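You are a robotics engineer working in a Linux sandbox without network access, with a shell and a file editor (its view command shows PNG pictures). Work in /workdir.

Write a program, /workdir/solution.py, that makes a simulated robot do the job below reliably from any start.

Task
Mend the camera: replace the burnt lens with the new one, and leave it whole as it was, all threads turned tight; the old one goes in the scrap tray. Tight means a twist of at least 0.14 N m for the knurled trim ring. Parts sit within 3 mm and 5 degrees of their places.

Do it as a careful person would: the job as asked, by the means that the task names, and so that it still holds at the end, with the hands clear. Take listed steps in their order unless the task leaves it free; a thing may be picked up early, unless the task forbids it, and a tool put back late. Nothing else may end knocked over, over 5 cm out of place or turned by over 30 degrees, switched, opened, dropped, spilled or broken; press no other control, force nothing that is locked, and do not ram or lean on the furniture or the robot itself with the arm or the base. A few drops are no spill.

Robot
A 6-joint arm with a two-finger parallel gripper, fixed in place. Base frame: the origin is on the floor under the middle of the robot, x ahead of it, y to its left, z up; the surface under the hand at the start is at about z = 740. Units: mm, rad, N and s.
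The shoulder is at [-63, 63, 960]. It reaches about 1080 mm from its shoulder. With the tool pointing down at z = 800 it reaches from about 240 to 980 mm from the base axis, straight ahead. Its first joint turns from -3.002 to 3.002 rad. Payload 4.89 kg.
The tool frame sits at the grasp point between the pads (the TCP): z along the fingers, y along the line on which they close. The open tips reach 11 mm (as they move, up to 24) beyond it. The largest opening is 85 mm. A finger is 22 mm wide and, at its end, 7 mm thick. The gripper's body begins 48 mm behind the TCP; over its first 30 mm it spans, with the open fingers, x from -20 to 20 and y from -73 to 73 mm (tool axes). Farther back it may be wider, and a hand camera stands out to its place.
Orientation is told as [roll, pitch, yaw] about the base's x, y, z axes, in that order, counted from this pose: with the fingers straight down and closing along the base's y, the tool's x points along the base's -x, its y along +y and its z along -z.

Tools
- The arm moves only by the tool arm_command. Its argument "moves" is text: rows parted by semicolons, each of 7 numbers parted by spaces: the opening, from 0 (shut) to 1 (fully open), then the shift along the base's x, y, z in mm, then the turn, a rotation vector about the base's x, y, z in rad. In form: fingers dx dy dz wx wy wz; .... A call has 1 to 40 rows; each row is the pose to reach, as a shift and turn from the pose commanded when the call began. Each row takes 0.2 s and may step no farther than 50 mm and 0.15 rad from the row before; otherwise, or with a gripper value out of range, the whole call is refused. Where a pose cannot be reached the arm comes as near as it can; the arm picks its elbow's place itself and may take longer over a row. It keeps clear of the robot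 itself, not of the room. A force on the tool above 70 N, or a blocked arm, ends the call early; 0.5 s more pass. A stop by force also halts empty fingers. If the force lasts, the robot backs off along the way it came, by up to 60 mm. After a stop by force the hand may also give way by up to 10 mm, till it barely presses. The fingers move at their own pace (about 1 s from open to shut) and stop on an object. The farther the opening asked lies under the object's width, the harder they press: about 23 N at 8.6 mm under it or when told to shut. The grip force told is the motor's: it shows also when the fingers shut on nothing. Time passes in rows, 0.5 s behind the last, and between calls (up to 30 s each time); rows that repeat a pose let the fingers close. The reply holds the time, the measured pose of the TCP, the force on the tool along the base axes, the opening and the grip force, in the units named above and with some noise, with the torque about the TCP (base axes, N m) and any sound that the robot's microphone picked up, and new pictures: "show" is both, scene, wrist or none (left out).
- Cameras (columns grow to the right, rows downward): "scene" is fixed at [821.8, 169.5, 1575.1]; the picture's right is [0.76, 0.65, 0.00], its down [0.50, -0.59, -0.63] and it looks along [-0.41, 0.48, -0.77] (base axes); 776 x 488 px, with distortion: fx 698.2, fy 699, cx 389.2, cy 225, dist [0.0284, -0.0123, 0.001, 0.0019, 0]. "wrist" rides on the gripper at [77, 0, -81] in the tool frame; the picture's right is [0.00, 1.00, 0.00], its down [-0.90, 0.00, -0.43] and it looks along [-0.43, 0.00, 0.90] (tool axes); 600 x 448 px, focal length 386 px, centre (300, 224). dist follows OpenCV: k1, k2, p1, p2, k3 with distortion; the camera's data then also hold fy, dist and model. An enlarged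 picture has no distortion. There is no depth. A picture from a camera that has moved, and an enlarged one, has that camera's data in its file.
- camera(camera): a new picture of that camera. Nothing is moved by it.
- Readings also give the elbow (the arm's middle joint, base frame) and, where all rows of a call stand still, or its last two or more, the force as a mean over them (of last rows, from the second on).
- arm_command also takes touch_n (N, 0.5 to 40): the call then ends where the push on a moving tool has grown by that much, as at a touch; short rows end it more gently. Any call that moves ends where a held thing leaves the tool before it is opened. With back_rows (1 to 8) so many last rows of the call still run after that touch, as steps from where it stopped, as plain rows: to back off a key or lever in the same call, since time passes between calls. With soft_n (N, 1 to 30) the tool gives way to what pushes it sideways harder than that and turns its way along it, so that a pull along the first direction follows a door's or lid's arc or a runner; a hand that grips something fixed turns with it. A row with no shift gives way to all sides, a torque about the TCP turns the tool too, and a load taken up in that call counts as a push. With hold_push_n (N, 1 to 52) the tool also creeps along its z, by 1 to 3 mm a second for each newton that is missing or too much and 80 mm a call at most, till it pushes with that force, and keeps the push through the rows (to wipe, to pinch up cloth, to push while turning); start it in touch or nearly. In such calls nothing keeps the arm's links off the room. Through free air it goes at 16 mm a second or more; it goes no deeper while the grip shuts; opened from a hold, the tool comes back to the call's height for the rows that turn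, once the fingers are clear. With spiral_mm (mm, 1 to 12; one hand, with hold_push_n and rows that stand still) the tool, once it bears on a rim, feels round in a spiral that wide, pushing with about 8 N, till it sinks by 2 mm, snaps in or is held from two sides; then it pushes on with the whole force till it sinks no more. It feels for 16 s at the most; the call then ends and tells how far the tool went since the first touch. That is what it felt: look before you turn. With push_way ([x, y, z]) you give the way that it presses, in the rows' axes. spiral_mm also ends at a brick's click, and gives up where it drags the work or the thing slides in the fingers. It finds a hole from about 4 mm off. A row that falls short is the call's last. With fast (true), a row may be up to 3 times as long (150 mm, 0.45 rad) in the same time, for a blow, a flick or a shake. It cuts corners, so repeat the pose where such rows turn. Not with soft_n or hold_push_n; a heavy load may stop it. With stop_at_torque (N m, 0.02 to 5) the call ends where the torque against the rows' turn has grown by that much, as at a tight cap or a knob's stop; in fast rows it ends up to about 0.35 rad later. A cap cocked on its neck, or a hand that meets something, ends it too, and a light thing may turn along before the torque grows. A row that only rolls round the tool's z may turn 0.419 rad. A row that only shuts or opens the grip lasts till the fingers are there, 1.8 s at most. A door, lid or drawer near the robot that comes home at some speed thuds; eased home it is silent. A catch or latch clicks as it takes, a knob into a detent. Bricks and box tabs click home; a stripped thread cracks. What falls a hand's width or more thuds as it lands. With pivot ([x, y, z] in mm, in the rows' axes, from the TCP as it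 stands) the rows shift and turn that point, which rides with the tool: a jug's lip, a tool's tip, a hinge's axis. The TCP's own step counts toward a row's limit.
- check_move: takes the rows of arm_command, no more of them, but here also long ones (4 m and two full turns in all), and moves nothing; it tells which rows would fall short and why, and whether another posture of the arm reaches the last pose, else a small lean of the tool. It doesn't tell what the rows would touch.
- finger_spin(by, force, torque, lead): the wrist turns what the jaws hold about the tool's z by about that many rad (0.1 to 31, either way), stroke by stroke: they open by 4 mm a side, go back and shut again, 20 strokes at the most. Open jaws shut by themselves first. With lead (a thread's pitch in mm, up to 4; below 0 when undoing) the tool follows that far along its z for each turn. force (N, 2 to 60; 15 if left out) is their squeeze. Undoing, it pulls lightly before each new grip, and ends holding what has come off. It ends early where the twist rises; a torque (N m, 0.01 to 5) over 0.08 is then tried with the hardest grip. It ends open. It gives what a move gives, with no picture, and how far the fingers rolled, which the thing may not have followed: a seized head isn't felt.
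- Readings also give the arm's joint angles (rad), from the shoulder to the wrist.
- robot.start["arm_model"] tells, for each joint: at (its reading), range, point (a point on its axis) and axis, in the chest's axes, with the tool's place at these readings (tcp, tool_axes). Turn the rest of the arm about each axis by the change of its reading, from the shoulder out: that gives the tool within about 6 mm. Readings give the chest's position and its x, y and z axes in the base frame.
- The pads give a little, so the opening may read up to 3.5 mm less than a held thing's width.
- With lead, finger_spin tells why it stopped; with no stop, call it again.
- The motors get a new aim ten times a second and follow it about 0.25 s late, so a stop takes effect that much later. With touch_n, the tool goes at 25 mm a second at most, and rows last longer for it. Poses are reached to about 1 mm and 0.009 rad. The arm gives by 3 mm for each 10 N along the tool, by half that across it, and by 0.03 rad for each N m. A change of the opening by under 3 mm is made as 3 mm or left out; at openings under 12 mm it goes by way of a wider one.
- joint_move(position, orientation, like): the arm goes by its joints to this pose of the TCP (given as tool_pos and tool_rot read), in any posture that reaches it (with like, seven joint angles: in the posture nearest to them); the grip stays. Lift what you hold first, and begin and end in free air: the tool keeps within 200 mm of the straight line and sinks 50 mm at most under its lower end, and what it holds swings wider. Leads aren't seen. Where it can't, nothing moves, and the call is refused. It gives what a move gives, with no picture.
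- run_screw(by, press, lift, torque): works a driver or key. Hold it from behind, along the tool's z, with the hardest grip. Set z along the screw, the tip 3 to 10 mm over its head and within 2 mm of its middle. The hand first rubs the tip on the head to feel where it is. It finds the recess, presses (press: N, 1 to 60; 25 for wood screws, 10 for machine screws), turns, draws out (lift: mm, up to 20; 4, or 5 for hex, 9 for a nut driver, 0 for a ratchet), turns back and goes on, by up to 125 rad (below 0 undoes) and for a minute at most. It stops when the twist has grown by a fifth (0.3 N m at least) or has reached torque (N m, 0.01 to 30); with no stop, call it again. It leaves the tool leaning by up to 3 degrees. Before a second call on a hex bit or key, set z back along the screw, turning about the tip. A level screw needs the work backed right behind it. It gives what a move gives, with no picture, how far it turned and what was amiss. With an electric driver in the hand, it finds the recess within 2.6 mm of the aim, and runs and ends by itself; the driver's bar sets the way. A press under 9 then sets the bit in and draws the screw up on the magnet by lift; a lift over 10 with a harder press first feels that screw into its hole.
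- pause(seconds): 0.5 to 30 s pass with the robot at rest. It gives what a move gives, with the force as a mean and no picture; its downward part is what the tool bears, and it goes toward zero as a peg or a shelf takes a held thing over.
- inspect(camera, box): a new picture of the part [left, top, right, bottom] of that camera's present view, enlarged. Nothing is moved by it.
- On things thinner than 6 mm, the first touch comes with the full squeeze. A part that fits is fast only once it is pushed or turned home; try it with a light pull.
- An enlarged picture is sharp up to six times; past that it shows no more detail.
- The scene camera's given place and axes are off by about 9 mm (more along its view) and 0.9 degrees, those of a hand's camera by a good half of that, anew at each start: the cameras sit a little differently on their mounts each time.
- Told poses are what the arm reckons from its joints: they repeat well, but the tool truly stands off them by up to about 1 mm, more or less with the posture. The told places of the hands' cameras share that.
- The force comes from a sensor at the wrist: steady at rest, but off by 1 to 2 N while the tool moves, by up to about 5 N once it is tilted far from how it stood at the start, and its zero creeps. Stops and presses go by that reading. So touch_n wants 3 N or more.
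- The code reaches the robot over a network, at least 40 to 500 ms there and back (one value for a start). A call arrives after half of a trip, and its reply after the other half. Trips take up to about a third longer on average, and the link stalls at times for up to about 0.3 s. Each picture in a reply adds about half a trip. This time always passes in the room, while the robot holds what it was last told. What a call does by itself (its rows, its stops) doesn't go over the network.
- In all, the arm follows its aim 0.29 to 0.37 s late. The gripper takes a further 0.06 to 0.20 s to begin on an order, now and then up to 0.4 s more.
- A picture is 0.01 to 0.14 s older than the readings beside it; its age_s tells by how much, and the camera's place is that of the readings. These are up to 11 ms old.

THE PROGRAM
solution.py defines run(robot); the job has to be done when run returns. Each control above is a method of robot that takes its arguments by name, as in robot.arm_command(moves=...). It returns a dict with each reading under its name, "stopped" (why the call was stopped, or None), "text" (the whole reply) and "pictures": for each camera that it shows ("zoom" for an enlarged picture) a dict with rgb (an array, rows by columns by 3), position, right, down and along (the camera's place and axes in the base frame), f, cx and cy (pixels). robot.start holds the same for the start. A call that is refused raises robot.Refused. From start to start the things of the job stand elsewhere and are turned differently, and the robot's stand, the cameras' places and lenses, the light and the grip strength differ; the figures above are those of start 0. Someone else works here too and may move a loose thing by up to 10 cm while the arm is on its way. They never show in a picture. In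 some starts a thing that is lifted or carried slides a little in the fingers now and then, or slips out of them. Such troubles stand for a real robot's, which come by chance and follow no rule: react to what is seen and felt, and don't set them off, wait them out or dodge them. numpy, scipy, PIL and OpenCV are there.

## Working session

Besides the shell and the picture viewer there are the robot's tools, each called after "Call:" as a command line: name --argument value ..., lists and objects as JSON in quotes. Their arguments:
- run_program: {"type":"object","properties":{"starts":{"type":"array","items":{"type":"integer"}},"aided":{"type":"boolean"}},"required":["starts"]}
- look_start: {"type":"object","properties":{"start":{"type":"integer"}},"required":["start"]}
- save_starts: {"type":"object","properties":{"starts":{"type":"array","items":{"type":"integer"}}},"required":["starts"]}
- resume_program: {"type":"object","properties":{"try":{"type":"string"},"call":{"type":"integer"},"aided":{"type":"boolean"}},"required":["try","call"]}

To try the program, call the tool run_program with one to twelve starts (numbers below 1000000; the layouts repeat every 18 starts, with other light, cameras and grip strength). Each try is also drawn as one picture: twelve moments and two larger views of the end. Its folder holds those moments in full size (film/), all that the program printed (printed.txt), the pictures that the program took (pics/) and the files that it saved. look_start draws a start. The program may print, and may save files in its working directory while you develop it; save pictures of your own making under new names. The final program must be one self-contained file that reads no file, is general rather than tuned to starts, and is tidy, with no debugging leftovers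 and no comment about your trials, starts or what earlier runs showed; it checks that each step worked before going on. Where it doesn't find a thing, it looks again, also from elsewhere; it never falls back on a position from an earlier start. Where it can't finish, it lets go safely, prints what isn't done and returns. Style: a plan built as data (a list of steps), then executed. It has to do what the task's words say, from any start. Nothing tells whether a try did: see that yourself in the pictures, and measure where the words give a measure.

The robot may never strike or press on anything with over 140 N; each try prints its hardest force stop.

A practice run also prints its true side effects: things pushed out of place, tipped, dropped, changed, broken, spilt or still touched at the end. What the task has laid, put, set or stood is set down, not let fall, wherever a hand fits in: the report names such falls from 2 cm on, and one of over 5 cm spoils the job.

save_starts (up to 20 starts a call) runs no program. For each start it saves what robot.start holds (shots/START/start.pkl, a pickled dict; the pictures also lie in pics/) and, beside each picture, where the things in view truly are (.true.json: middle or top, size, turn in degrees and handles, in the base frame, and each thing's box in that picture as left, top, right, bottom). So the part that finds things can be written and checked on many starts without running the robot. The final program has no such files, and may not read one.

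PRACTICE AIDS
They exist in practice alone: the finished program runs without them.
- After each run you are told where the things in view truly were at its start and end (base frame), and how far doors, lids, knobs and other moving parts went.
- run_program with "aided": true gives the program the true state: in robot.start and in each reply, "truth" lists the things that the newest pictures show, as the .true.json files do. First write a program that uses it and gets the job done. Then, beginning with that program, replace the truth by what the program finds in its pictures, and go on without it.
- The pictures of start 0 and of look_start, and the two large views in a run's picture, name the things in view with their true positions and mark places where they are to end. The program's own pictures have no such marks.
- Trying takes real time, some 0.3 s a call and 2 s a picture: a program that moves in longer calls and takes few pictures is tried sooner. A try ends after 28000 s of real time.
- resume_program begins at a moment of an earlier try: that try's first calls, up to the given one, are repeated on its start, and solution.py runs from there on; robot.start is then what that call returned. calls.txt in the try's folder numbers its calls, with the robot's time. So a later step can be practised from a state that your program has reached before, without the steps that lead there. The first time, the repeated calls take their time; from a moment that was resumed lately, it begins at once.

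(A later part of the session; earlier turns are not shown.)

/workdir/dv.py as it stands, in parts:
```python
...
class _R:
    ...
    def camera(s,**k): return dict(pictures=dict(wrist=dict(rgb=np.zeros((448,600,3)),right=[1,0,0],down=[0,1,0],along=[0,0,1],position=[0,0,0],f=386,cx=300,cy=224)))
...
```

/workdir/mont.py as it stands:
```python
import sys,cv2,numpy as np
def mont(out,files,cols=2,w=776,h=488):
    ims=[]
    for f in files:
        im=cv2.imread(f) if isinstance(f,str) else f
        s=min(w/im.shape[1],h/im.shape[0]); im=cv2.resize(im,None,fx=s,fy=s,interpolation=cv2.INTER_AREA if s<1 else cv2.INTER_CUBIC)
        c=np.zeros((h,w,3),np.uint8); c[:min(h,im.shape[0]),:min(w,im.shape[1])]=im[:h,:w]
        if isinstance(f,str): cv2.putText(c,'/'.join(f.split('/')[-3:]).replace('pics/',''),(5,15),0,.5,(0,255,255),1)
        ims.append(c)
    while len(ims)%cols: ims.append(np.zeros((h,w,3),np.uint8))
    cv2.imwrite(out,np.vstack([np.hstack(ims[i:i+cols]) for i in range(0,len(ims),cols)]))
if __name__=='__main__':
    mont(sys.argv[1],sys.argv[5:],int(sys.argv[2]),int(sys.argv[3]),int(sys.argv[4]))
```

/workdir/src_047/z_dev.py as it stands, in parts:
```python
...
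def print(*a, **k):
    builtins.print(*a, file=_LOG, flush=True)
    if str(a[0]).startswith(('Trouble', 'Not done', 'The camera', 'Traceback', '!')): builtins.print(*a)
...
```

Call:
run_program --starts '[1000,1001,1002,1003,1004,1005,1006,1007,1008,1009,1010,1011]' --aided false

```text
start 1000: the program ran to its end; ended at 530 s after 279 calls; force stops 0; side effects: none; picture: runs/047_start1000/film.png
truly, at the start (base frame, mm): new lens middle [564.0, 591.0, 752.0], turned 56.0 degrees; lamp ring middle [610.0, 660.0, 776.0], turned 0.0 degrees; clear dome middle [610.0, 660.0, 792.0], turned 0.0 degrees; knurled trim ring middle [610.0, 660.0, 774.0], turned 0.0 degrees; burnt lens middle [610.0, 660.0, 778.0], turned 0.0 degrees; wdc scrap top [444.0, 588.0, 744.0], turned -91.0 degrees; keypad board middle [260.0, 590.0, 764.0], turned 0.0 degrees; keypad case middle [80.0, 650.0, 750.0], turned 0.0 degrees; switch plate middle [260.0, 670.0, 756.0], turned 0.0 degrees; plate holder middle [260.0, 670.0, 747.0], turned 0.0 degrees; volume knob middle [260.0, 745.0, 753.0], turned 0.0 degrees; scrap tray middle [444.0, 588.0, 753.0], turned -91.0 degrees
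truly, at the end (base frame, mm): new lens middle [610.0, 659.0, 778.0], turned 0.0 degrees; lamp ring middle [610.0, 660.0, 776.0], turned 0.0 degrees; clear dome middle [610.0, 659.0, 792.0], turned 0.0 degrees; knurled trim ring middle [610.0, 660.0, 774.0], turned 0.0 degrees; burnt lens middle [443.0, 588.0, 756.0], turned 0.0 degrees; wdc scrap top [444.0, 588.0, 744.0], turned -91.0 degrees; scrap tray middle [444.0, 588.0, 753.0], turned -91.0 degrees; keypad board middle [260.0, 590.0, 764.0], turned 0.0 degrees; switch plate middle [260.0, 670.0, 756.0], turned 0.0 degrees; plate holder middle [260.0, 670.0, 747.0], turned 0.0 degrees; volume knob middle [260.0, 745.0, 753.0], turned 0.0 degrees; camera parts holder middle [795.0, 680.0, 743.0], turned 0.0 degrees; leaflet middle [656.0, 925.0, 873.0], turned 1.0 degrees
The camera is mended.

start 1001: the program ran to its end; ended at 564 s after 269 calls; force stops 0; side effects: none; picture: runs/047_start1001/film.png
truly, at the start (base frame, mm): new lens middle [404.0, 533.0, 752.0], turned -22.0 degrees; lamp ring middle [560.0, 660.0, 776.0], turned 0.0 degrees; clear dome middle [560.0, 660.0, 792.0], turned 0.0 degrees; knurled trim ring middle [560.0, 660.0, 774.0], turned 0.0 degrees; burnt lens middle [560.0, 660.0, 778.0], turned 0.0 degrees; wdc scrap top [390.0, 710.0, 744.0], turned 0.0 degrees; keypad board middle [210.0, 590.0, 764.0], turned 0.0 degrees; switch plate middle [210.0, 670.0, 756.0], turned 0.0 degrees; plate holder middle [210.0, 670.0, 747.0], turned 0.0 degrees; keypad case middle [30.0, 650.0, 750.0], turned 0.0 degrees; volume knob middle [210.0, 745.0, 753.0], turned 0.0 degrees; scrap tray middle [390.0, 710.0, 753.0], turned 0.0 degrees
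truly, at the end (base frame, mm): new lens middle [560.0, 660.0, 778.0], turned 0.0 degrees; lamp ring middle [560.0, 659.0, 776.0], turned 0.0 degrees; clear dome middle [561.0, 660.0, 792.0], turned -1.0 degrees; knurled trim ring middle [560.0, 660.0, 774.0], turned -1.0 degrees; burnt lens middle [390.0, 710.0, 756.0], turned 0.0 degrees; wdc scrap top [390.0, 710.0, 744.0], turned 0.0 degrees; scrap tray middle [390.0, 710.0, 753.0], turned 0.0 degrees; keypad board middle [210.0, 590.0, 764.0], turned 0.0 degrees; switch plate middle [210.0, 670.0, 756.0], turned 0.0 degrees; plate holder middle [210.0, 670.0, 747.0], turned 0.0 degrees; camera parts holder middle [745.0, 680.0, 743.0], turned 0.0 degrees; volume knob middle [210.0, 745.0, 753.0], turned 0.0 degrees; leaflet middle [654.0, 917.0, 873.0], turned 0.0 degrees
The camera is mended.

start 1002: the program ran to its end; ended at 672 s after 289 calls; force stops 0; side effects: none; picture: runs/047_start1002/film.png
truly, at the start (base frame, mm): new lens middle [448.0, 565.0, 752.0], turned -166.0 degrees; lamp ring middle [610.0, 660.0, 776.0], turned 0.0 degrees; clear dome middle [610.0, 660.0, 792.0], turned 0.0 degrees; knurled trim ring middle [610.0, 660.0, 774.0], turned 0.0 degrees; burnt lens middle [610.0, 660.0, 778.0], turned 0.0 degrees; wdc scrap top [440.0, 710.0, 744.0], turned 0.0 degrees; keypad board middle [260.0, 590.0, 764.0], turned 0.0 degrees; switch plate middle [260.0, 670.0, 756.0], turned 0.0 degrees; plate holder middle [260.0, 670.0, 747.0], turned 0.0 degrees; keypad case middle [80.0, 650.0, 750.0], turned 0.0 degrees
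truly, at the end (base frame, mm): new lens middle [610.0, 660.0, 778.0], turned -180.0 degrees; lamp ring middle [610.0, 661.0, 776.0], turned 0.0 degrees; clear dome middle [610.0, 660.0, 792.0], turned 0.0 degrees; knurled trim ring middle [610.0, 660.0, 774.0], turned 0.0 degrees; burnt lens middle [440.0, 709.0, 756.0], turned 45.0 degrees; wdc scrap top [440.0, 710.0, 744.0], turned 0.0 degrees; scrap tray middle [440.0, 710.0, 753.0], turned 0.0 degrees; keypad board middle [260.0, 590.0, 764.0], turned 0.0 degrees; switch plate middle [260.0, 670.0, 756.0], turned 0.0 degrees; plate holder middle [260.0, 670.0, 747.0], turned 0.0 degrees; camera parts holder middle [795.0, 680.0, 743.0], turned 0.0 degrees; leaflet middle [597.0, 937.0, 873.0], turned -4.0 degrees
The camera is mended.

start 1003: the program ran to its end; ended at 572 s after 305 calls; force stops 0; side effects: none; picture: runs/047_start1003/film.png
truly, at the start (base frame, mm): new lens middle [479.0, 511.0, 752.0], turned -144.0 degrees; lamp ring middle [610.0, 660.0, 776.0], turned 0.0 degrees; clear dome middle [610.0, 660.0, 792.0], turned 0.0 degrees; knurled trim ring middle [610.0, 660.0, 774.0], turned 0.0 degrees; burnt lens middle [610.0, 660.0, 778.0], turned 0.0 degrees; wdc scrap top [443.0, 630.0, 744.0], turned 88.0 degrees; keypad board middle [260.0, 590.0, 764.0], turned 0.0 degrees; scrap tray middle [443.0, 630.0, 753.0], turned 88.0 degrees
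truly, at the end (base frame, mm): new lens middle [610.0, 660.0, 778.0], turned -180.0 degrees; lamp ring middle [610.0, 660.0, 776.0], turned 0.0 degrees; clear dome middle [610.0, 660.0, 792.0], turned 0.0 degrees; knurled trim ring middle [610.0, 660.0, 774.0], turned -1.0 degrees; burnt lens middle [443.0, 629.0, 756.0], turned 0.0 degrees; wdc scrap top [443.0, 630.0, 744.0], turned 88.0 degrees; scrap tray middle [443.0, 630.0, 753.0], turned 88.0 degrees; keypad board middle [260.0, 590.0, 764.0], turned 0.0 degrees; switch plate middle [260.0, 670.0, 756.0], turned 0.0 degrees; plate holder middle [260.0, 670.0, 747.0], turned 0.0 degrees; volume knob middle [260.0, 745.0, 753.0], turned 0.0 degrees; camera parts holder middle [795.0, 680.0, 743.0], turned 0.0 degrees; leaflet middle [701.0, 927.0, 873.0], turned -2.0 degrees
The camera is mended.

start 1004: the program ran to its end; ended at 564 s after 287 calls; force stops 0; side effects: none; picture: runs/047_start1004/film.png
truly, at the start (base frame, mm): new lens middle [456.0, 645.0, 752.0], turned -51.0 degrees; lamp ring middle [560.0, 760.0, 776.0], turned 0.0 degrees; clear dome middle [560.0, 760.0, 792.0], turned 0.0 degrees; knurled trim ring middle [560.0, 760.0, 774.0], turned 0.0 degrees; burnt lens middle [560.0, 760.0, 778.0], turned 0.0 degrees; wdc scrap top [390.0, 810.0, 744.0], turned 0.0 degrees; keypad board middle [210.0, 690.0, 764.0], turned 0.0 degrees
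truly, at the end (base frame, mm): new lens middle [560.0, 760.0, 778.0], turned -90.0 degrees; lamp ring middle [560.0, 760.0, 776.0], turned 0.0 degrees; clear dome middle [560.0, 760.0, 792.0], turned -1.0 degrees; knurled trim ring middle [560.0, 760.0, 774.0], turned -1.0 degrees; burnt lens middle [389.0, 809.0, 756.0], turned 0.0 degrees; wdc scrap top [390.0, 810.0, 744.0], turned 0.0 degrees; scrap tray middle [390.0, 810.0, 753.0], turned 0.0 degrees; keypad board middle [210.0, 690.0, 764.0], turned 0.0 degrees; switch plate middle [210.0, 770.0, 756.0], turned 0.0 degrees; plate holder middle [210.0, 770.0, 747.0], turned 0.0 degrees; camera parts holder middle [745.0, 780.0, 743.0], turned 0.0 degrees; volume knob middle [210.0, 845.0, 753.0], turned 0.0 degrees; leaflet middle [475.0, 1032.0, 873.0], turned 5.0 degrees
The camera is mended.

start 1005: the program ran to its end; ended at 724 s after 316 calls; force stops 0; side effects: none; picture: runs/047_start1005/film.png
truly, at the start (base frame, mm): new lens middle [517.0, 519.0, 752.0], turned 6.0 degrees; lamp ring middle [610.0, 660.0, 776.0], turned 0.0 degrees; clear dome middle [610.0, 660.0, 792.0], turned 0.0 degrees; knurled trim ring middle [610.0, 660.0, 774.0], turned 0.0 degrees; burnt lens middle [610.0, 660.0, 778.0], turned 0.0 degrees; wdc scrap top [468.0, 677.0, 744.0], turned -88.0 degrees; keypad case middle [80.0, 650.0, 750.0], turned 0.0 degrees; leaflet middle [80.0, 949.0, 873.0], turned 0.0 degrees; switch plate middle [260.0, 670.0, 756.0], turned 0.0 degrees; keypad board middle [260.0, 590.0, 764.0], turned 0.0 degrees; plate holder middle [260.0, 670.0, 747.0], turned 0.0 degrees; volume knob middle [260.0, 745.0, 753.0], turned 0.0 degrees
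truly, at the end (base frame, mm): new lens middle [610.0, 660.0, 778.0], turned 0.0 degrees; lamp ring middle [610.0, 660.0, 776.0], turned 0.0 degrees; clear dome middle [610.0, 660.0, 792.0], turned 0.0 degrees; knurled trim ring middle [610.0, 660.0, 774.0], turned -1.0 degrees; burnt lens middle [468.0, 676.0, 756.0], turned 0.0 degrees; wdc scrap top [468.0, 677.0, 744.0], turned -88.0 degrees; scrap tray middle [468.0, 677.0, 753.0], turned -88.0 degrees; keypad board middle [260.0, 590.0, 764.0], turned 0.0 degrees; switch plate middle [260.0, 670.0, 756.0], turned 0.0 degrees; plate holder middle [260.0, 670.0, 747.0], turned 0.0 degrees; volume knob middle [260.0, 745.0, 753.0], turned 0.0 degrees; camera parts holder middle [795.0, 680.0, 743.0], turned 0.0 degrees
The camera is mended.

start 1006: the program ran to its end; ended at 570 s after 268 calls; force stops 0; side effects: none; picture: runs/047_start1006/film.png
truly, at the start (base frame, mm): new lens middle [728.0, 528.0, 752.0], turned -138.0 degrees; lamp ring middle [660.0, 660.0, 776.0], turned 0.0 degrees; clear dome middle [660.0, 660.0, 792.0], turned 0.0 degrees; knurled trim ring middle [660.0, 660.0, 774.0], turned 0.0 degrees; burnt lens middle [660.0, 660.0, 778.0], turned 0.0 degrees; wdc scrap top [503.0, 694.0, 744.0], turned -62.0 degrees
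truly, at the end (base frame, mm): new lens middle [660.0, 660.0, 778.0], turned 180.0 degrees; lamp ring middle [660.0, 660.0, 776.0], turned 0.0 degrees; clear dome middle [660.0, 660.0, 792.0], turned 0.0 degrees; knurled trim ring middle [660.0, 660.0, 774.0], turned -1.0 degrees; burnt lens middle [503.0, 694.0, 756.0], turned 15.0 degrees; wdc scrap top [503.0, 694.0, 744.0], turned -62.0 degrees; scrap tray middle [503.0, 694.0, 753.0], turned -62.0 degrees; keypad board middle [310.0, 590.0, 764.0], turned 0.0 degrees; switch plate middle [310.0, 670.0, 756.0], turned 0.0 degrees; plate holder middle [310.0, 670.0, 747.0], turned 0.0 degrees; volume knob middle [310.0, 745.0, 753.0], turned 0.0 degrees; camera parts holder middle [845.0, 680.0, 743.0], turned 0.0 degrees; leaflet middle [662.0, 935.0, 873.0], turned 1.0 degrees
The camera is mended.

start 1007: the program ran to its end; ended at 561 s after 282 calls; force stops 0; side effects: none; picture: runs/047_start1007/film.png
truly, at the start (base frame, mm): new lens middle [353.0, 602.0, 752.0], turned -106.0 degrees; lamp ring middle [510.0, 660.0, 776.0], turned 0.0 degrees; clear dome middle [510.0, 660.0, 792.0], turned 0.0 degrees; knurled trim ring middle [510.0, 660.0, 774.0], turned 0.0 degrees; burnt lens middle [510.0, 660.0, 778.0], turned 0.0 degrees; wdc scrap top [340.0, 710.0, 744.0], turned 0.0 degrees; keypad board middle [160.0, 590.0, 764.0], turned 0.0 degrees; switch plate middle [160.0, 670.0, 756.0], turned 0.0 degrees; keypad case middle [-20.0, 650.0, 750.0], turned 0.0 degrees; plate holder middle [160.0, 670.0, 747.0], turned 0.0 degrees; volume knob middle [160.0, 745.0, 753.0], turned 0.0 degrees; scrap tray middle [340.0, 710.0, 753.0], turned 0.0 degrees
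truly, at the end (base frame, mm): new lens middle [510.0, 660.0, 778.0], turned -90.0 degrees; lamp ring middle [510.0, 660.0, 776.0], turned 0.0 degrees; clear dome middle [511.0, 660.0, 792.0], turned -4.0 degrees; knurled trim ring middle [510.0, 660.0, 774.0], turned -2.0 degrees; burnt lens middle [339.0, 709.0, 756.0], turned 0.0 degrees; wdc scrap top [340.0, 710.0, 744.0], turned 0.0 degrees; scrap tray middle [340.0, 710.0, 753.0], turned 0.0 degrees; keypad board middle [160.0, 590.0, 764.0], turned 0.0 degrees; switch plate middle [160.0, 670.0, 756.0], turned 0.0 degrees; plate holder middle [160.0, 670.0, 747.0], turned 0.0 degrees; camera parts holder middle [695.0, 680.0, 743.0], turned 0.0 degrees; volume knob middle [160.0, 745.0, 753.0], turned 0.0 degrees; leaflet middle [531.0, 939.0, 873.0], turned -1.0 degrees
The camera is mended.

start 1008: the program ran to its end; ended at 566 s after 271 calls; force stops 0; side effects: none; picture: runs/047_start1008/film.png
truly, at the start (base frame, mm): new lens middle [515.0, 496.0, 752.0], turned -35.0 degrees; lamp ring middle [610.0, 660.0, 776.0], turned 0.0 degrees; clear dome middle [610.0, 660.0, 792.0], turned 0.0 degrees; knurled trim ring middle [610.0, 660.0, 774.0], turned 0.0 degrees; burnt lens middle [610.0, 660.0, 778.0], turned 0.0 degrees; wdc scrap top [440.0, 710.0, 744.0], turned 0.0 degrees
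truly, at the end (base frame, mm): new lens middle [610.0, 660.0, 778.0], turned -89.0 degrees; lamp ring middle [610.0, 660.0, 776.0], turned 0.0 degrees; clear dome middle [610.0, 660.0, 792.0], turned 0.0 degrees; knurled trim ring middle [610.0, 660.0, 774.0], turned -1.0 degrees; burnt lens middle [439.0, 709.0, 756.0], turned 0.0 degrees; wdc scrap top [440.0, 710.0, 744.0], turned 0.0 degrees; scrap tray middle [440.0, 710.0, 753.0], turned 0.0 degrees; keypad board middle [260.0, 590.0, 764.0], turned 0.0 degrees; switch plate middle [260.0, 670.0, 756.0], turned 0.0 degrees; plate holder middle [260.0, 670.0, 747.0], turned 0.0 degrees; volume knob middle [260.0, 745.0, 753.0], turned 0.0 degrees; camera parts holder middle [795.0, 680.0, 743.0], turned 0.0 degrees; leaflet middle [569.0, 926.0, 873.0], turned -6.0 degrees
The camera is mended.

start 1009: the program ran to its end; ended at 688 s after 290 calls; force stops 0; side effects: none; picture: runs/047_start1009/film.png
truly, at the start (base frame, mm): new lens middle [495.0, 491.0, 752.0], turned -85.0 degrees; lamp ring middle [510.0, 660.0, 776.0], turned 0.0 degrees; clear dome middle [510.0, 660.0, 792.0], turned 0.0 degrees; knurled trim ring middle [510.0, 660.0, 774.0], turned 0.0 degrees; burnt lens middle [510.0, 660.0, 778.0], turned 0.0 degrees; wdc scrap top [340.0, 710.0, 744.0], turned 0.0 degrees; keypad board middle [160.0, 590.0, 764.0], turned 0.0 degrees
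truly, at the end (base frame, mm): new lens middle [510.0, 660.0, 778.0], turned -90.0 degrees; lamp ring middle [510.0, 660.0, 776.0], turned 0.0 degrees; clear dome middle [511.0, 660.0, 792.0], turned -1.0 degrees; knurled trim ring middle [510.0, 660.0, 774.0], turned -2.0 degrees; burnt lens middle [340.0, 709.0, 756.0], turned 0.0 degrees; wdc scrap top [340.0, 710.0, 744.0], turned 0.0 degrees; scrap tray middle [340.0, 710.0, 753.0], turned 0.0 degrees; keypad board middle [160.0, 590.0, 764.0], turned 0.0 degrees; switch plate middle [160.0, 670.0, 756.0], turned 0.0 degrees; plate holder middle [160.0, 670.0, 747.0], turned 0.0 degrees; camera parts holder middle [695.0, 680.0, 743.0], turned 0.0 degrees; volume knob middle [160.0, 745.0, 753.0], turned 0.0 degrees; leaflet middle [573.0, 938.0, 873.0], turned -2.0 degrees
The camera is mended.

start 1010: the program ran to its end; ended at 560 s after 293 calls; force stops 0; side effects: none; picture: runs/047_start1010/film.png
truly, at the start (base frame, mm): new lens middle [490.0, 611.0, 752.0], turned -134.0 degrees; lamp ring middle [510.0, 710.0, 776.0], turned 0.0 degrees; clear dome middle [510.0, 710.0, 792.0], turned 0.0 degrees; knurled trim ring middle [510.0, 710.0, 774.0], turned 0.0 degrees; burnt lens middle [510.0, 710.0, 778.0], turned 0.0 degrees; wdc scrap top [373.0, 632.0, 744.0], turned 163.0 degrees; scrap tray middle [373.0, 632.0, 753.0], turned 163.0 degrees
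truly, at the end (base frame, mm): new lens middle [511.0, 710.0, 778.0], turned -180.0 degrees; lamp ring middle [510.0, 709.0, 776.0], turned -22.0 degrees; clear dome middle [510.0, 710.0, 792.0], turned -12.0 degrees; knurled trim ring middle [510.0, 710.0, 774.0], turned 0.0 degrees; burnt lens middle [373.0, 631.0, 756.0], turned 0.0 degrees; wdc scrap top [373.0, 632.0, 744.0], turned 163.0 degrees; scrap tray middle [373.0, 632.0, 753.0], turned 163.0 degrees; keypad board middle [160.0, 640.0, 764.0], turned 0.0 degrees; switch plate middle [160.0, 720.0, 756.0], turned 0.0 degrees; plate holder middle [160.0, 720.0, 747.0], turned 0.0 degrees; camera parts holder middle [695.0, 730.0, 743.0], turned 0.0 degrees; volume knob middle [160.0, 795.0, 753.0], turned 0.0 degrees; leaflet middle [569.0, 976.0, 873.0], turned -1.0 degrees
The camera is mended.

start 1011: the program ran to its end; ended at 688 s after 336 calls; force stops 0; side effects: none; picture: runs/047_start1011/film.png
truly, at the start (base frame, mm): new lens middle [723.0, 554.0, 752.0], turned -93.0 degrees; lamp ring middle [660.0, 660.0, 776.0], turned 0.0 degrees; clear dome middle [660.0, 660.0, 792.0], turned 0.0 degrees; knurled trim ring middle [660.0, 660.0, 774.0], turned 0.0 degrees; burnt lens middle [660.0, 660.0, 778.0], turned 0.0 degrees; wdc scrap top [567.0, 510.0, 744.0], turned -9.0 degrees; keypad board middle [310.0, 590.0, 764.0], turned 0.0 degrees; scrap tray middle [567.0, 510.0, 753.0], turned -9.0 degrees
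truly, at the end (base frame, mm): new lens middle [661.0, 660.0, 778.0], turned -90.0 degrees; lamp ring middle [660.0, 660.0, 776.0], turned 0.0 degrees; clear dome middle [661.0, 660.0, 792.0], turned -1.0 degrees; knurled trim ring middle [660.0, 660.0, 774.0], turned 0.0 degrees; burnt lens middle [567.0, 509.0, 756.0], turned 0.0 degrees; wdc scrap top [567.0, 510.0, 744.0], turned -9.0 degrees; scrap tray middle [567.0, 510.0, 753.0], turned -9.0 degrees; keypad board middle [310.0, 590.0, 764.0], turned 0.0 degrees; switch plate middle [310.0, 670.0, 756.0], turned 0.0 degrees; plate holder middle [310.0, 670.0, 747.0], turned 0.0 degrees; volume knob middle [310.0, 745.0, 753.0], turned 0.0 degrees; camera parts holder middle [845.0, 680.0, 743.0], turned 0.0 degrees; leaflet middle [727.0, 933.0, 873.0], turned 3.0 degrees
The camera is mended.
```

```bash
cd /workdir && ls runs/047_start1010/pics | grep png | tr '\n' ' '; echo; grep -v arm_command runs/047_start1010/calls.txt | awk '{printf "%s:%s:%s ", $1,$2,$4}'; echo; cat dv.py | head -60
```

```text
000_scene.png 000_wrist.png 001_wrist.png 002_scene.png 006_wrist.png 007_zoom.png 010_zoom.png 013_zoom.png 015_zoom.png 019_zoom.png 021_zoom.png 026_wrist.png 027_zoom.png 029_zoom.png 033_wrist.png 036_wrist.png 039_wrist.png 044_wrist.png 053_zoom.png 064_zoom.png 069_wrist.png 070_zoom.png 077_zoom.png 082_zoom.png 094_zoom.png 098_wrist.png 099_zoom.png 106_zoom.png 111_zoom.png 119_zoom.png 123_wrist.png 124_zoom.png 131_zoom.png 135_zoom.png 141_zoom.png 145_zoom.png 147_zoom.png 154_zoom.png 159_zoom.png 160_zoom.png 165_zoom.png 168_zoom.png 171_zoom.png 173_zoom.png 178_zoom.png 188_zoom.png 191_zoom.png 193_zoom.png 199_zoom.png 202_zoom.png 206_zoom.png 212_zoom.png 215_zoom.png 218_zoom.png 237_zoom.png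 240_zoom.png 244_zoom.png 251_zoom.png 254_zoom.png 259_zoom.png 272_zoom.png 275_zoom.png 280_zoom.png 285_zoom.png 288_zoom.png 291_zoom.png 304_zoom.png 308_zoom.png 321_zoom.png 326_zoom.png 327_zoom.png 
1:0.1:camera 2:0.2:camera 3:4.0:check_move 5:6.5:camera 6:7.2:inspect 9:10.6:inspect 11:12.3:inspect 13:15.8:inspect 16:22.4:inspect 18:25.9:inspect 19:26.2:check_move 22:29.0:camera 23:30.9:inspect 24:34.4:inspect 25:34.6:check_move 27:36.6:camera 28:36.7:check_move 30:38.7:camera 31:38.8:check_move 33:41.0:camera 35:43.2:check_move 37:46.0:camera 44:59.1:inspect 49:133.2:finger_spin 52:136.2:inspect 53:136.9:check_move 56:143.1:camera 57:143.3:inspect 63:157.0:inspect 67:162.2:inspect 77:179.1:inspect 78:179.4:check_move 81:183.0:camera 82:183.2:inspect 88:195.8:inspect 92:200.3:inspect 99:212.1:inspect 100:212.5:check_move 103:216.6:camera 104:216.7:inspect 110:228.5:inspect 114:233.6:inspect 119:241.1:inspect 120:241.4:check_move 123:245.1:inspect 125:246.7:inspect 131:257.4:inspect 133:261.0:check_move 136:263.2:inspect 137:263.6:inspect 141:271.7:inspect 144:278.4:inspect 146:281.9:inspect 148:283.2:inspect 153:289.9:inspect 162:304.4:inspect 165:308.3:inspect 167:310.5:inspect 172:317.9:inspect 175:321.3:inspect 179:328.1:inspect 184:335.0:inspect 187:340.0:inspect 190:343.5:inspect 207:373.4:inspect 210:375.9:inspect 214:381.2:inspect 220:391.0:inspect 223:395.3:inspect 228:402.5:inspect 240:423.0:inspect 243:425.4:inspect 247:432.4:inspect 252:440.3:inspect 255:445.6:inspect 258:450.7:inspect 270:471.9:inspect 274:475.6:inspect 281:547.3:finger_spin 285:552.3:inspect 287:553.6:check_move 290:556.5:inspect 291:557.1:inspect 292:558.7:check_move 
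import sys,pickle,glob
sys.path.insert(0,'/workdir')
from final import *
import final as F
from mont import mont
def load(run):
    run=sorted(glob.glob(f'/workdir/runs/{run}*'),key=len)[0]
    V={e['call']:e for e in pickle.load(open(run+'/views.pkl','rb'))}
    for e in V.values(): e['path']=run+'/'+e['file']
    return V
def tool(e): return tool_pose(e['tool'],e['rot'])
def view(e,fix=None):
    p=dict(e['pic']);p['rgb']=cv2.imread(e['path'])[...,::-1]
    v=View(p,np.array(e['fix']) if fix is None else fix);v.cover_fingers(tool(e),e['gap'],e['margin']);return v
def base(e): return Pose.upright(*e['base'])
def true(e,name):
    t=e['truth'][name]
    return Pose.upright([*t['centre'][:2],t['foot_top_z'][0]] if 'centre' in t else [*t['top'][:2],740],np.radians(t['yaw']))
def draw(v,outline=None,pose=None,reach=1.2,text=''):
    im=np.clip(v.rgb*(130/v.rgb.mean())**.7,0,255).astype(np.uint8)[...,::-1].copy()
    if outline:
        t=Trace(v,outline,pose)
        if len(t.uv):
            t.seek(max(reach,4/t.scale))
            for p,m,w in zip(t.uv,t.misses(pose),t.weight):
                cv2.circle(im,tuple(int(round(q*16)) for q in p),20,(0,255,0) if abs(m)<max(.3,1/t.scale) and w>.5 else (0,0,255),-1,cv2.LINE_AA,4)
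    cv2.putText(im,str(text),(5,18),0,.55,(0,255,255),1)
    return im
def fmt(v): return '<%.2f %.2f %.2f y%.1f t%.1f>' % (*v.position, np.degrees(v.yaw), np.degrees(v.tilt))
class _R:
    Refused=Exception
    start=dict(opening=85,tool_pos=[0,0,0],tool_rot=[0,0,0],grip_force=0,**{'joint angles':[0]*7})
    def camera(s,**k): return dict(pictures=dict(wrist=dict(rgb=np.zeros((448,600,3)),right=[1,0,0],down=[0,1,0],along=[0,0,1],position=[0,0,0],f=386,cx=300,cy=224)))
J=Job(_R())
TH={'knurled trim ring':J.trim,'clear dome':J.dome,'lamp ring':J.lamp,'burnt lens':J.old_lens,'new lens':J.new_lens}
```

View /workdir/runs/047_start1010/film.png

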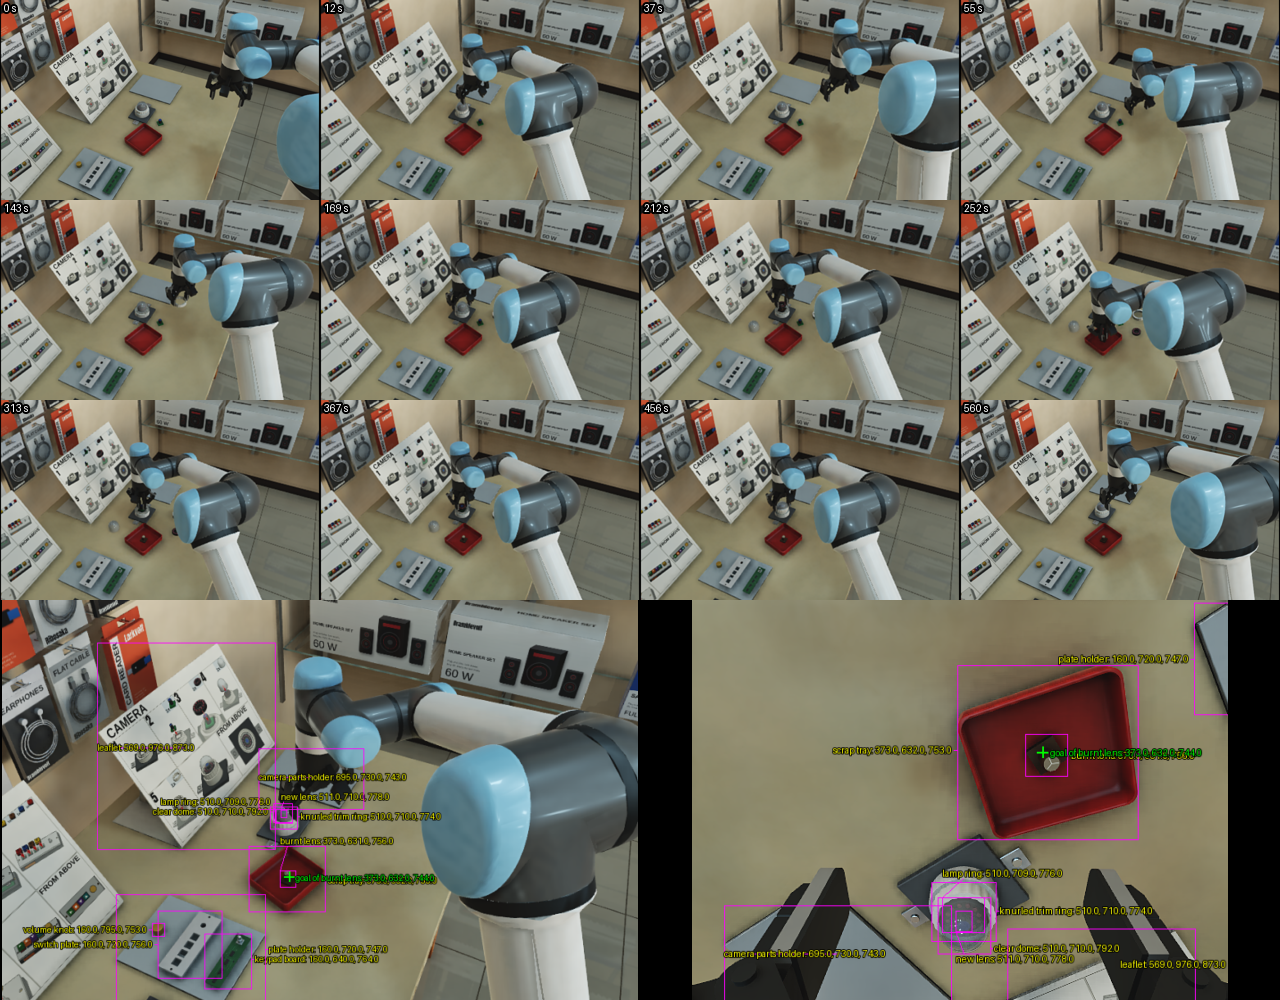

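```bash
cd /workdir && cat mont.py; cat > yaw1010.py <<'E'
import sys,json,glob
from dv import *
run=sys.argv[1]; ids=sys.argv[2:]
ims=[]
for i in ids:
    p=glob.glob(f'runs/{run}/pics/{i}_zoom.png')[0]
    im=cv2.imread(p); im=np.clip(im*(130/im.mean())**.7,0,255).astype(np.uint8)
    cv2.putText(im,i,(5,25),0,.8,(0,255,255),2); ims.append(cv2.resize(im,(450,336)))
while len(ims)%3: ims.append(ims[0]*0)
cv2.imwrite('m.png',np.vstack([np.hstack(ims[k:k+3]) for k in range(0,len(ims),3)]))
E
python3 yaw1010.py 047_start1010 053 082 111 237 240 272 304 308 321; cat runs/047_start1010/pics/237_zoom.json
```

```text
import sys,cv2,numpy as np
def mont(out,files,cols=2,w=776,h=488):
    ims=[]
    for f in files:
        im=cv2.imread(f) if isinstance(f,str) else f
        s=min(w/im.shape[1],h/im.shape[0]); im=cv2.resize(im,None,fx=s,fy=s,interpolation=cv2.INTER_AREA if s<1 else cv2.INTER_CUBIC)
        c=np.zeros((h,w,3),np.uint8); c[:min(h,im.shape[0]),:min(w,im.shape[1])]=im[:h,:w]
        if isinstance(f,str): cv2.putText(c,'/'.join(f.split('/')[-3:]).replace('pics/',''),(5,15),0,.5,(0,255,255),1)
        ims.append(c)
    while len(ims)%cols: ims.append(np.zeros((h,w,3),np.uint8))
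    cv2.imwrite(out,np.vstack([np.hstack(ims[i:i+cols]) for i in range(0,len(ims),cols)]))
if __name__=='__main__':
    mont(sys.argv[1],sys.argv[5:],int(sys.argv[2]),int(sys.argv[3]),int(sys.argv[4]))
{"position": [464.5, 646.1, 892.5], "right": [-0.8159, 0.5783, 0.002], "down": [0.5223, 0.7355, 0.4316], "along": [0.2482, 0.3531, -0.902], "f": 1054.1, "cx": 278.2, "cy": 76.7, "age_s": 0.102}
```

View /workdir/m.png

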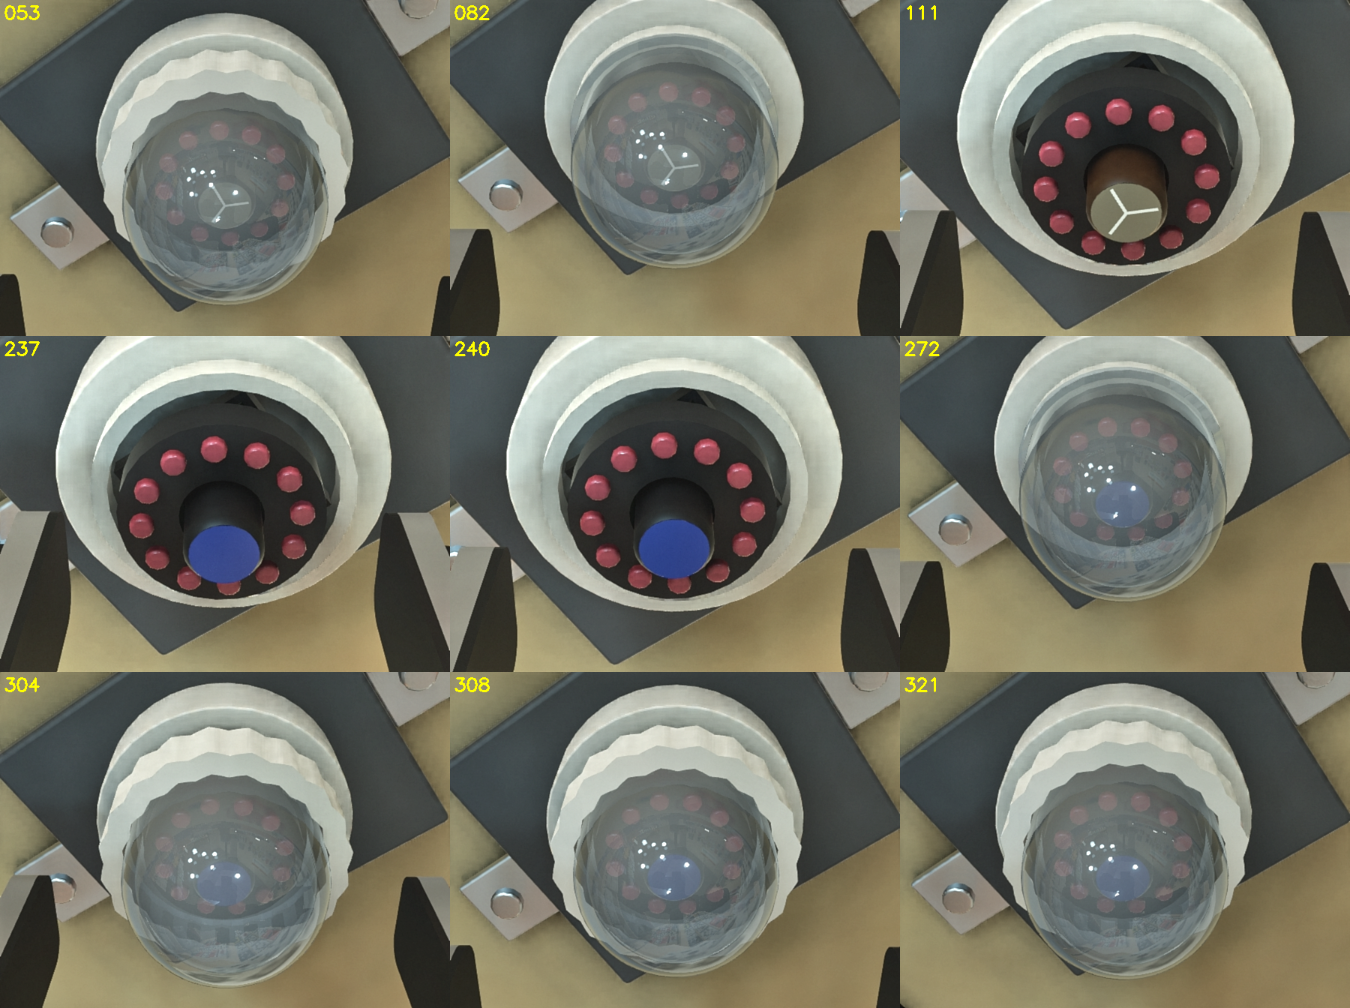

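```bash
cd /workdir && python3 yaw1010.py 047_start1010 244 251 254 259 272 275; sed -n '220,241p' runs/047_start1010/calls.txt | cut -c1-200 | tr '\n' ';'; cp solution.py final_047.py; cat > solution.py <<'E'
def run(robot):
    r = robot.camera(camera="wrist")
    s = robot.start
    print(s.get("text", "")[:700])
    for t in r.get("truth") or []:
        if t["name"] in ("lamp ring", "clear dome", "new lens"):
            print(t)
E
```

```text
220 391.0 s inspect;221 392.7 s arm_command;222 395.2 s arm_command;223 395.3 s inspect;224 397.1 s arm_command;225 398.8 s arm_command;226 400.7 s arm_command;227 402.4 s arm_command;228 402.5 s inspect;229 405.8 s arm_command;230 407.4 s arm_command;231 409.1 s arm_command;232 410.8 s arm_command;233 412.5 s arm_command;234 414.2 s arm_command;235 415.9 s arm_command;236 417.6 s arm_command;237 419.2 s arm_command;238 420.7 s arm_command;239 422.9 s arm_command;240 423.0 s inspect;241 424.2 s arm_command;
```

View /workdir/m.png

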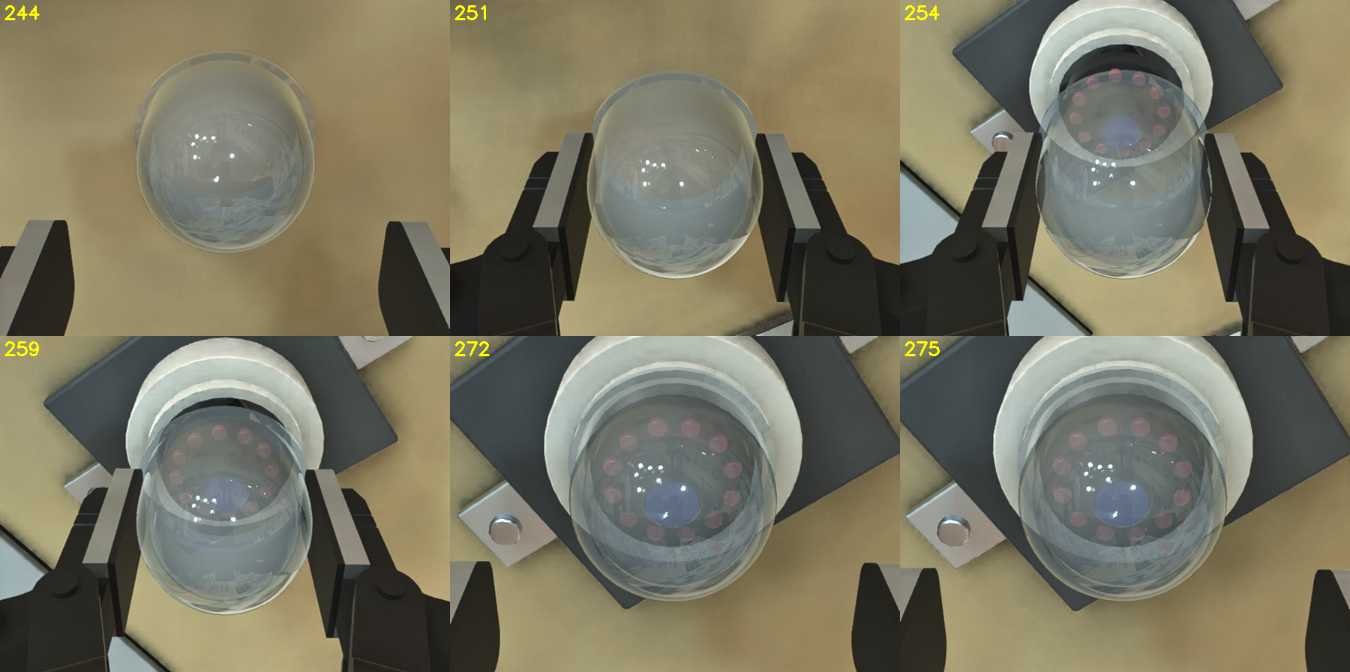

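Call:
resume_program --try "047_start1010" --call 229 --aided true

```text
start 1010: the program ran to its end; ended at 406 s after 1 calls; force stops 0; side effects: wdc dome is still touched; picture: runs/048_start1010/film.png
truly, at the start (base frame, mm): new lens middle [490.0, 611.0, 752.0], turned -134.0 degrees; lamp ring middle [510.0, 710.0, 776.0], turned 0.0 degrees; clear dome middle [510.0, 710.0, 792.0], turned 0.0 degrees; knurled trim ring middle [510.0, 710.0, 774.0], turned 0.0 degrees; burnt lens middle [510.0, 710.0, 778.0], turned 0.0 degrees; wdc scrap top [373.0, 632.0, 744.0], turned 163.0 degrees; scrap tray middle [373.0, 632.0, 753.0], turned 163.0 degrees
truly, at the end (base frame, mm): new lens middle [510.0, 710.0, 778.0], turned -180.0 degrees; lamp ring middle [510.0, 709.0, 776.0], turned 0.0 degrees; clear dome middle [510.0, 709.0, 794.0], turned -1.0 degrees; knurled trim ring middle [568.0, 554.0, 747.0], turned -1.0 degrees; burnt lens middle [373.0, 631.0, 756.0], turned 0.0 degrees; wdc scrap top [373.0, 632.0, 744.0], turned 163.0 degrees; scrap tray middle [373.0, 632.0, 753.0], turned 163.0 degrees; camera parts holder middle [695.0, 730.0, 743.0], turned 0.0 degrees; leaflet middle [569.0, 976.0, 873.0], turned -1.0 degrees; switch plate middle [160.0, 720.0, 756.0], turned 0.0 degrees; plate holder middle [160.0, 720.0, 747.0], turned 0.0 degrees; keypad board middle [160.0, 640.0, 764.0], turned 0.0 degrees; volume knob middle [160.0, 795.0, 753.0], turned 0.0 degrees
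time_s: 405.8
tool_pos: [509.3, 709.3, 801.7]
tool_rot: [0.002, -0.002, 0.955]
force: [-0.7, -0.5, 0.2]
torque: [0.08, -0.09, -0.01]
opening: 45.6
grip_force: 6.8
joint angles: [0.845, 1.019, 0.0, 0.915, 1.936, 1.567, -0.108]
elbow: [295.0, 275.2, 1182.8]
joints allow a turn about the tool's z of: [3.142, -2.793]
chest position: [-0.1, 0.2, 959.9]
chest axes: [[1.0, 0.0, 0.0], [0.0, 1.0, 0.0], [0.0, 0.0, 1.0]]
{'name': 'new lens', 'centre': [510.0, 710.0, 778.0], 'size': [24.0, 24.0, 24.0], 'yaw': -180.0, 'tilt': 0, 'foot_top_z': [766.0, 790.0]}
{'name': 'lamp ring', 'centre': [510.0, 709.0, 776.0], 'size': [38.0, 38.0, 8.0], 'yaw': 0.0, 'tilt': 0, 'foot_top_z': [772.0, 780.0]}
{'name': 'clear dome', 'centre': [510.0, 709.0, 794.0], 'size': [51.0, 51.0, 40.0], 'yaw': -1.0, 'tilt': 0, 'foot_top_z': [774.0, 814.0]}
```

Call:
resume_program --try "047_start1010" --call 232 --aided true

```text
start 1010: the program ran to its end; ended at 411 s after 1 calls; force stops 0; side effects: wdc dome is still touched; picture: runs/049_start1010/film.png
truly, at the start (base frame, mm): new lens middle [490.0, 611.0, 752.0], turned -134.0 degrees; lamp ring middle [510.0, 710.0, 776.0], turned 0.0 degrees; clear dome middle [510.0, 710.0, 792.0], turned 0.0 degrees; knurled trim ring middle [510.0, 710.0, 774.0], turned 0.0 degrees; burnt lens middle [510.0, 710.0, 778.0], turned 0.0 degrees; wdc scrap top [373.0, 632.0, 744.0], turned 163.0 degrees; scrap tray middle [373.0, 632.0, 753.0], turned 163.0 degrees
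truly, at the end (base frame, mm): new lens middle [510.0, 710.0, 778.0], turned -180.0 degrees; lamp ring middle [510.0, 709.0, 776.0], turned 0.0 degrees; clear dome middle [510.0, 710.0, 794.0], turned -1.0 degrees; knurled trim ring middle [568.0, 554.0, 747.0], turned -1.0 degrees; burnt lens middle [373.0, 631.0, 756.0], turned 0.0 degrees; wdc scrap top [373.0, 632.0, 744.0], turned 163.0 degrees; scrap tray middle [373.0, 632.0, 753.0], turned 163.0 degrees; camera parts holder middle [695.0, 730.0, 743.0], turned 0.0 degrees; leaflet middle [569.0, 976.0, 873.0], turned -1.0 degrees; switch plate middle [160.0, 720.0, 756.0], turned 0.0 degrees; plate holder middle [160.0, 720.0, 747.0], turned 0.0 degrees; keypad board middle [160.0, 640.0, 764.0], turned 0.0 degrees; volume knob middle [160.0, 795.0, 753.0], turned 0.0 degrees
time_s: 410.8
tool_pos: [508.9, 710.3, 801.5]
tool_rot: [0.002, -0.002, 0.955]
force: [-0.5, -0.8, 0.8]
torque: [0.12, -0.07, -0.02]
opening: 45.6
grip_force: 6.8
joint angles: [0.846, 1.021, 0.0, 0.911, 1.934, 1.567, -0.108]
elbow: [295.0, 276.2, 1181.8]
joints allow a turn about the tool's z of: [3.142, -2.793]
chest position: [-0.1, 0.2, 959.9]
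chest axes: [[1.0, 0.0, 0.0], [0.0, 1.0, 0.0], [0.0, 0.0, 1.0]]
{'name': 'new lens', 'centre': [510.0, 710.0, 778.0], 'size': [24.0, 24.0, 24.0], 'yaw': -180.0, 'tilt': 0, 'foot_top_z': [766.0, 790.0]}
{'name': 'lamp ring', 'centre': [510.0, 709.0, 776.0], 'size': [38.0, 38.0, 8.0], 'yaw': 0.0, 'tilt': 0, 'foot_top_z': [772.0, 780.0]}
{'name': 'clear dome', 'centre': [510.0, 710.0, 794.0], 'size': [51.0, 51.0, 40.0], 'yaw': -1.0, 'tilt': 0, 'foot_top_z': [774.0, 814.0]}
```

Call:
resume_program --try "047_start1010" --call 236 --aided true

```text
start 1010: the program ran to its end; ended at 418 s after 1 calls; force stops 0; side effects: wdc dome is still touched; picture: runs/050_start1010/film.png
truly, at the start (base frame, mm): new lens middle [490.0, 611.0, 752.0], turned -134.0 degrees; lamp ring middle [510.0, 710.0, 776.0], turned 0.0 degrees; clear dome middle [510.0, 710.0, 792.0], turned 0.0 degrees; knurled trim ring middle [510.0, 710.0, 774.0], turned 0.0 degrees; burnt lens middle [510.0, 710.0, 778.0], turned 0.0 degrees; wdc scrap top [373.0, 632.0, 744.0], turned 163.0 degrees; scrap tray middle [373.0, 632.0, 753.0], turned 163.0 degrees
truly, at the end (base frame, mm): new lens middle [510.0, 710.0, 778.0], turned -180.0 degrees; lamp ring middle [510.0, 710.0, 776.0], turned 0.0 degrees; clear dome middle [511.0, 711.0, 794.0], turned -1.0 degrees; knurled trim ring middle [568.0, 554.0, 747.0], turned -1.0 degrees; burnt lens middle [373.0, 631.0, 756.0], turned 0.0 degrees; wdc scrap top [373.0, 632.0, 744.0], turned 163.0 degrees; scrap tray middle [373.0, 632.0, 753.0], turned 163.0 degrees; camera parts holder middle [695.0, 730.0, 743.0], turned 0.0 degrees; leaflet middle [569.0, 976.0, 873.0], turned -1.0 degrees; switch plate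 middle [160.0, 720.0, 756.0], turned 0.0 degrees; plate holder middle [160.0, 720.0, 747.0], turned 0.0 degrees; keypad board middle [160.0, 640.0, 764.0], turned 0.0 degrees; volume knob middle [160.0, 795.0, 753.0], turned 0.0 degrees
time_s: 417.6
tool_pos: [509.9, 710.8, 801.7]
tool_rot: [0.002, -0.002, 0.955]
force: [-0.6, -0.5, 0.6]
torque: [0.07, -0.08, -0.01]
opening: 45.6
grip_force: 6.8
joint angles: [0.846, 1.023, 0.0, 0.906, 1.93, 1.567, -0.108]
elbow: [295.0, 276.2, 1180.8]
joints allow a turn about the tool's z of: [3.142, -2.793]
chest position: [-0.1, 0.2, 959.9]
chest axes: [[1.0, 0.0, 0.0], [0.0, 1.0, 0.0], [0.0, 0.0, 1.0]]
{'name': 'new lens', 'centre': [510.0, 710.0, 778.0], 'size': [24.0, 24.0, 24.0], 'yaw': -180.0, 'tilt': 0, 'foot_top_z': [766.0, 790.0]}
{'name': 'lamp ring', 'centre': [510.0, 710.0, 776.0], 'size': [38.0, 38.0, 8.0], 'yaw': 0.0, 'tilt': 0, 'foot_top_z': [772.0, 780.0]}
{'name': 'clear dome', 'centre': [511.0, 711.0, 794.0], 'size': [51.0, 51.0, 40.0], 'yaw': -1.0, 'tilt': 0, 'foot_top_z': [774.0, 814.0]}
```

Call:
resume_program --try "047_start1010" --call 237 --aided true

```text
start 1010: the program ran to its end; ended at 419 s after 1 calls; force stops 0; side effects: wdc dome is still touched; picture: runs/051_start1010/film.png
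truly, at the start (base frame, mm): new lens middle [490.0, 611.0, 752.0], turned -134.0 degrees; lamp ring middle [510.0, 710.0, 776.0], turned 0.0 degrees; clear dome middle [510.0, 710.0, 792.0], turned 0.0 degrees; knurled trim ring middle [510.0, 710.0, 774.0], turned 0.0 degrees; burnt lens middle [510.0, 710.0, 778.0], turned 0.0 degrees; wdc scrap top [373.0, 632.0, 744.0], turned 163.0 degrees; scrap tray middle [373.0, 632.0, 753.0], turned 163.0 degrees
truly, at the end (base frame, mm): new lens middle [510.0, 710.0, 778.0], turned -180.0 degrees; lamp ring middle [511.0, 711.0, 776.0], turned 0.0 degrees; clear dome middle [512.0, 712.0, 792.0], turned -2.0 degrees; knurled trim ring middle [568.0, 554.0, 747.0], turned -1.0 degrees; burnt lens middle [373.0, 631.0, 756.0], turned 0.0 degrees; wdc scrap top [373.0, 632.0, 744.0], turned 163.0 degrees; scrap tray middle [373.0, 632.0, 753.0], turned 163.0 degrees; camera parts holder middle [695.0, 730.0, 743.0], turned 0.0 degrees; leaflet middle [569.0, 976.0, 873.0], turned -1.0 degrees; switch plate middle [160.0, 720.0, 756.0], turned 0.0 degrees; plate holder middle [160.0, 720.0, 747.0], turned 0.0 degrees; keypad board middle [160.0, 640.0, 764.0], turned 0.0 degrees; volume knob middle [160.0, 795.0, 753.0], turned 0.0 degrees
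time_s: 419.2
tool_pos: [509.9, 710.3, 798.5]
tool_rot: [0.004, 0.0, 0.953]
force: [-0.4, -1.0, 1.2]
torque: [0.12, -0.12, -0.04]
opening: 45.6
grip_force: 7.5
joint angles: [0.845, 1.026, 0.0, 0.909, 1.936, 1.567, -0.108]
elbow: [296.0, 277.2, 1179.8]
joints allow a turn about the tool's z of: [3.142, -2.793]
chest position: [-0.1, 0.2, 959.9]
chest axes: [[1.0, 0.0, 0.0001], [0.0, 1.0, 0.0], [-0.0001, 0.0, 1.0]]
{'name': 'new lens', 'centre': [510.0, 710.0, 778.0], 'size': [24.0, 24.0, 24.0], 'yaw': -180.0, 'tilt': 0, 'foot_top_z': [766.0, 790.0]}
{'name': 'lamp ring', 'centre': [511.0, 711.0, 776.0], 'size': [38.0, 38.0, 8.0], 'yaw': 0.0, 'tilt': 0, 'foot_top_z': [772.0, 780.0]}
{'name': 'clear dome', 'centre': [512.0, 712.0, 792.0], 'size': [51.0, 51.0, 40.0], 'yaw': -2.0, 'tilt': 2, 'foot_top_z': [772.0, 813.0]}
```

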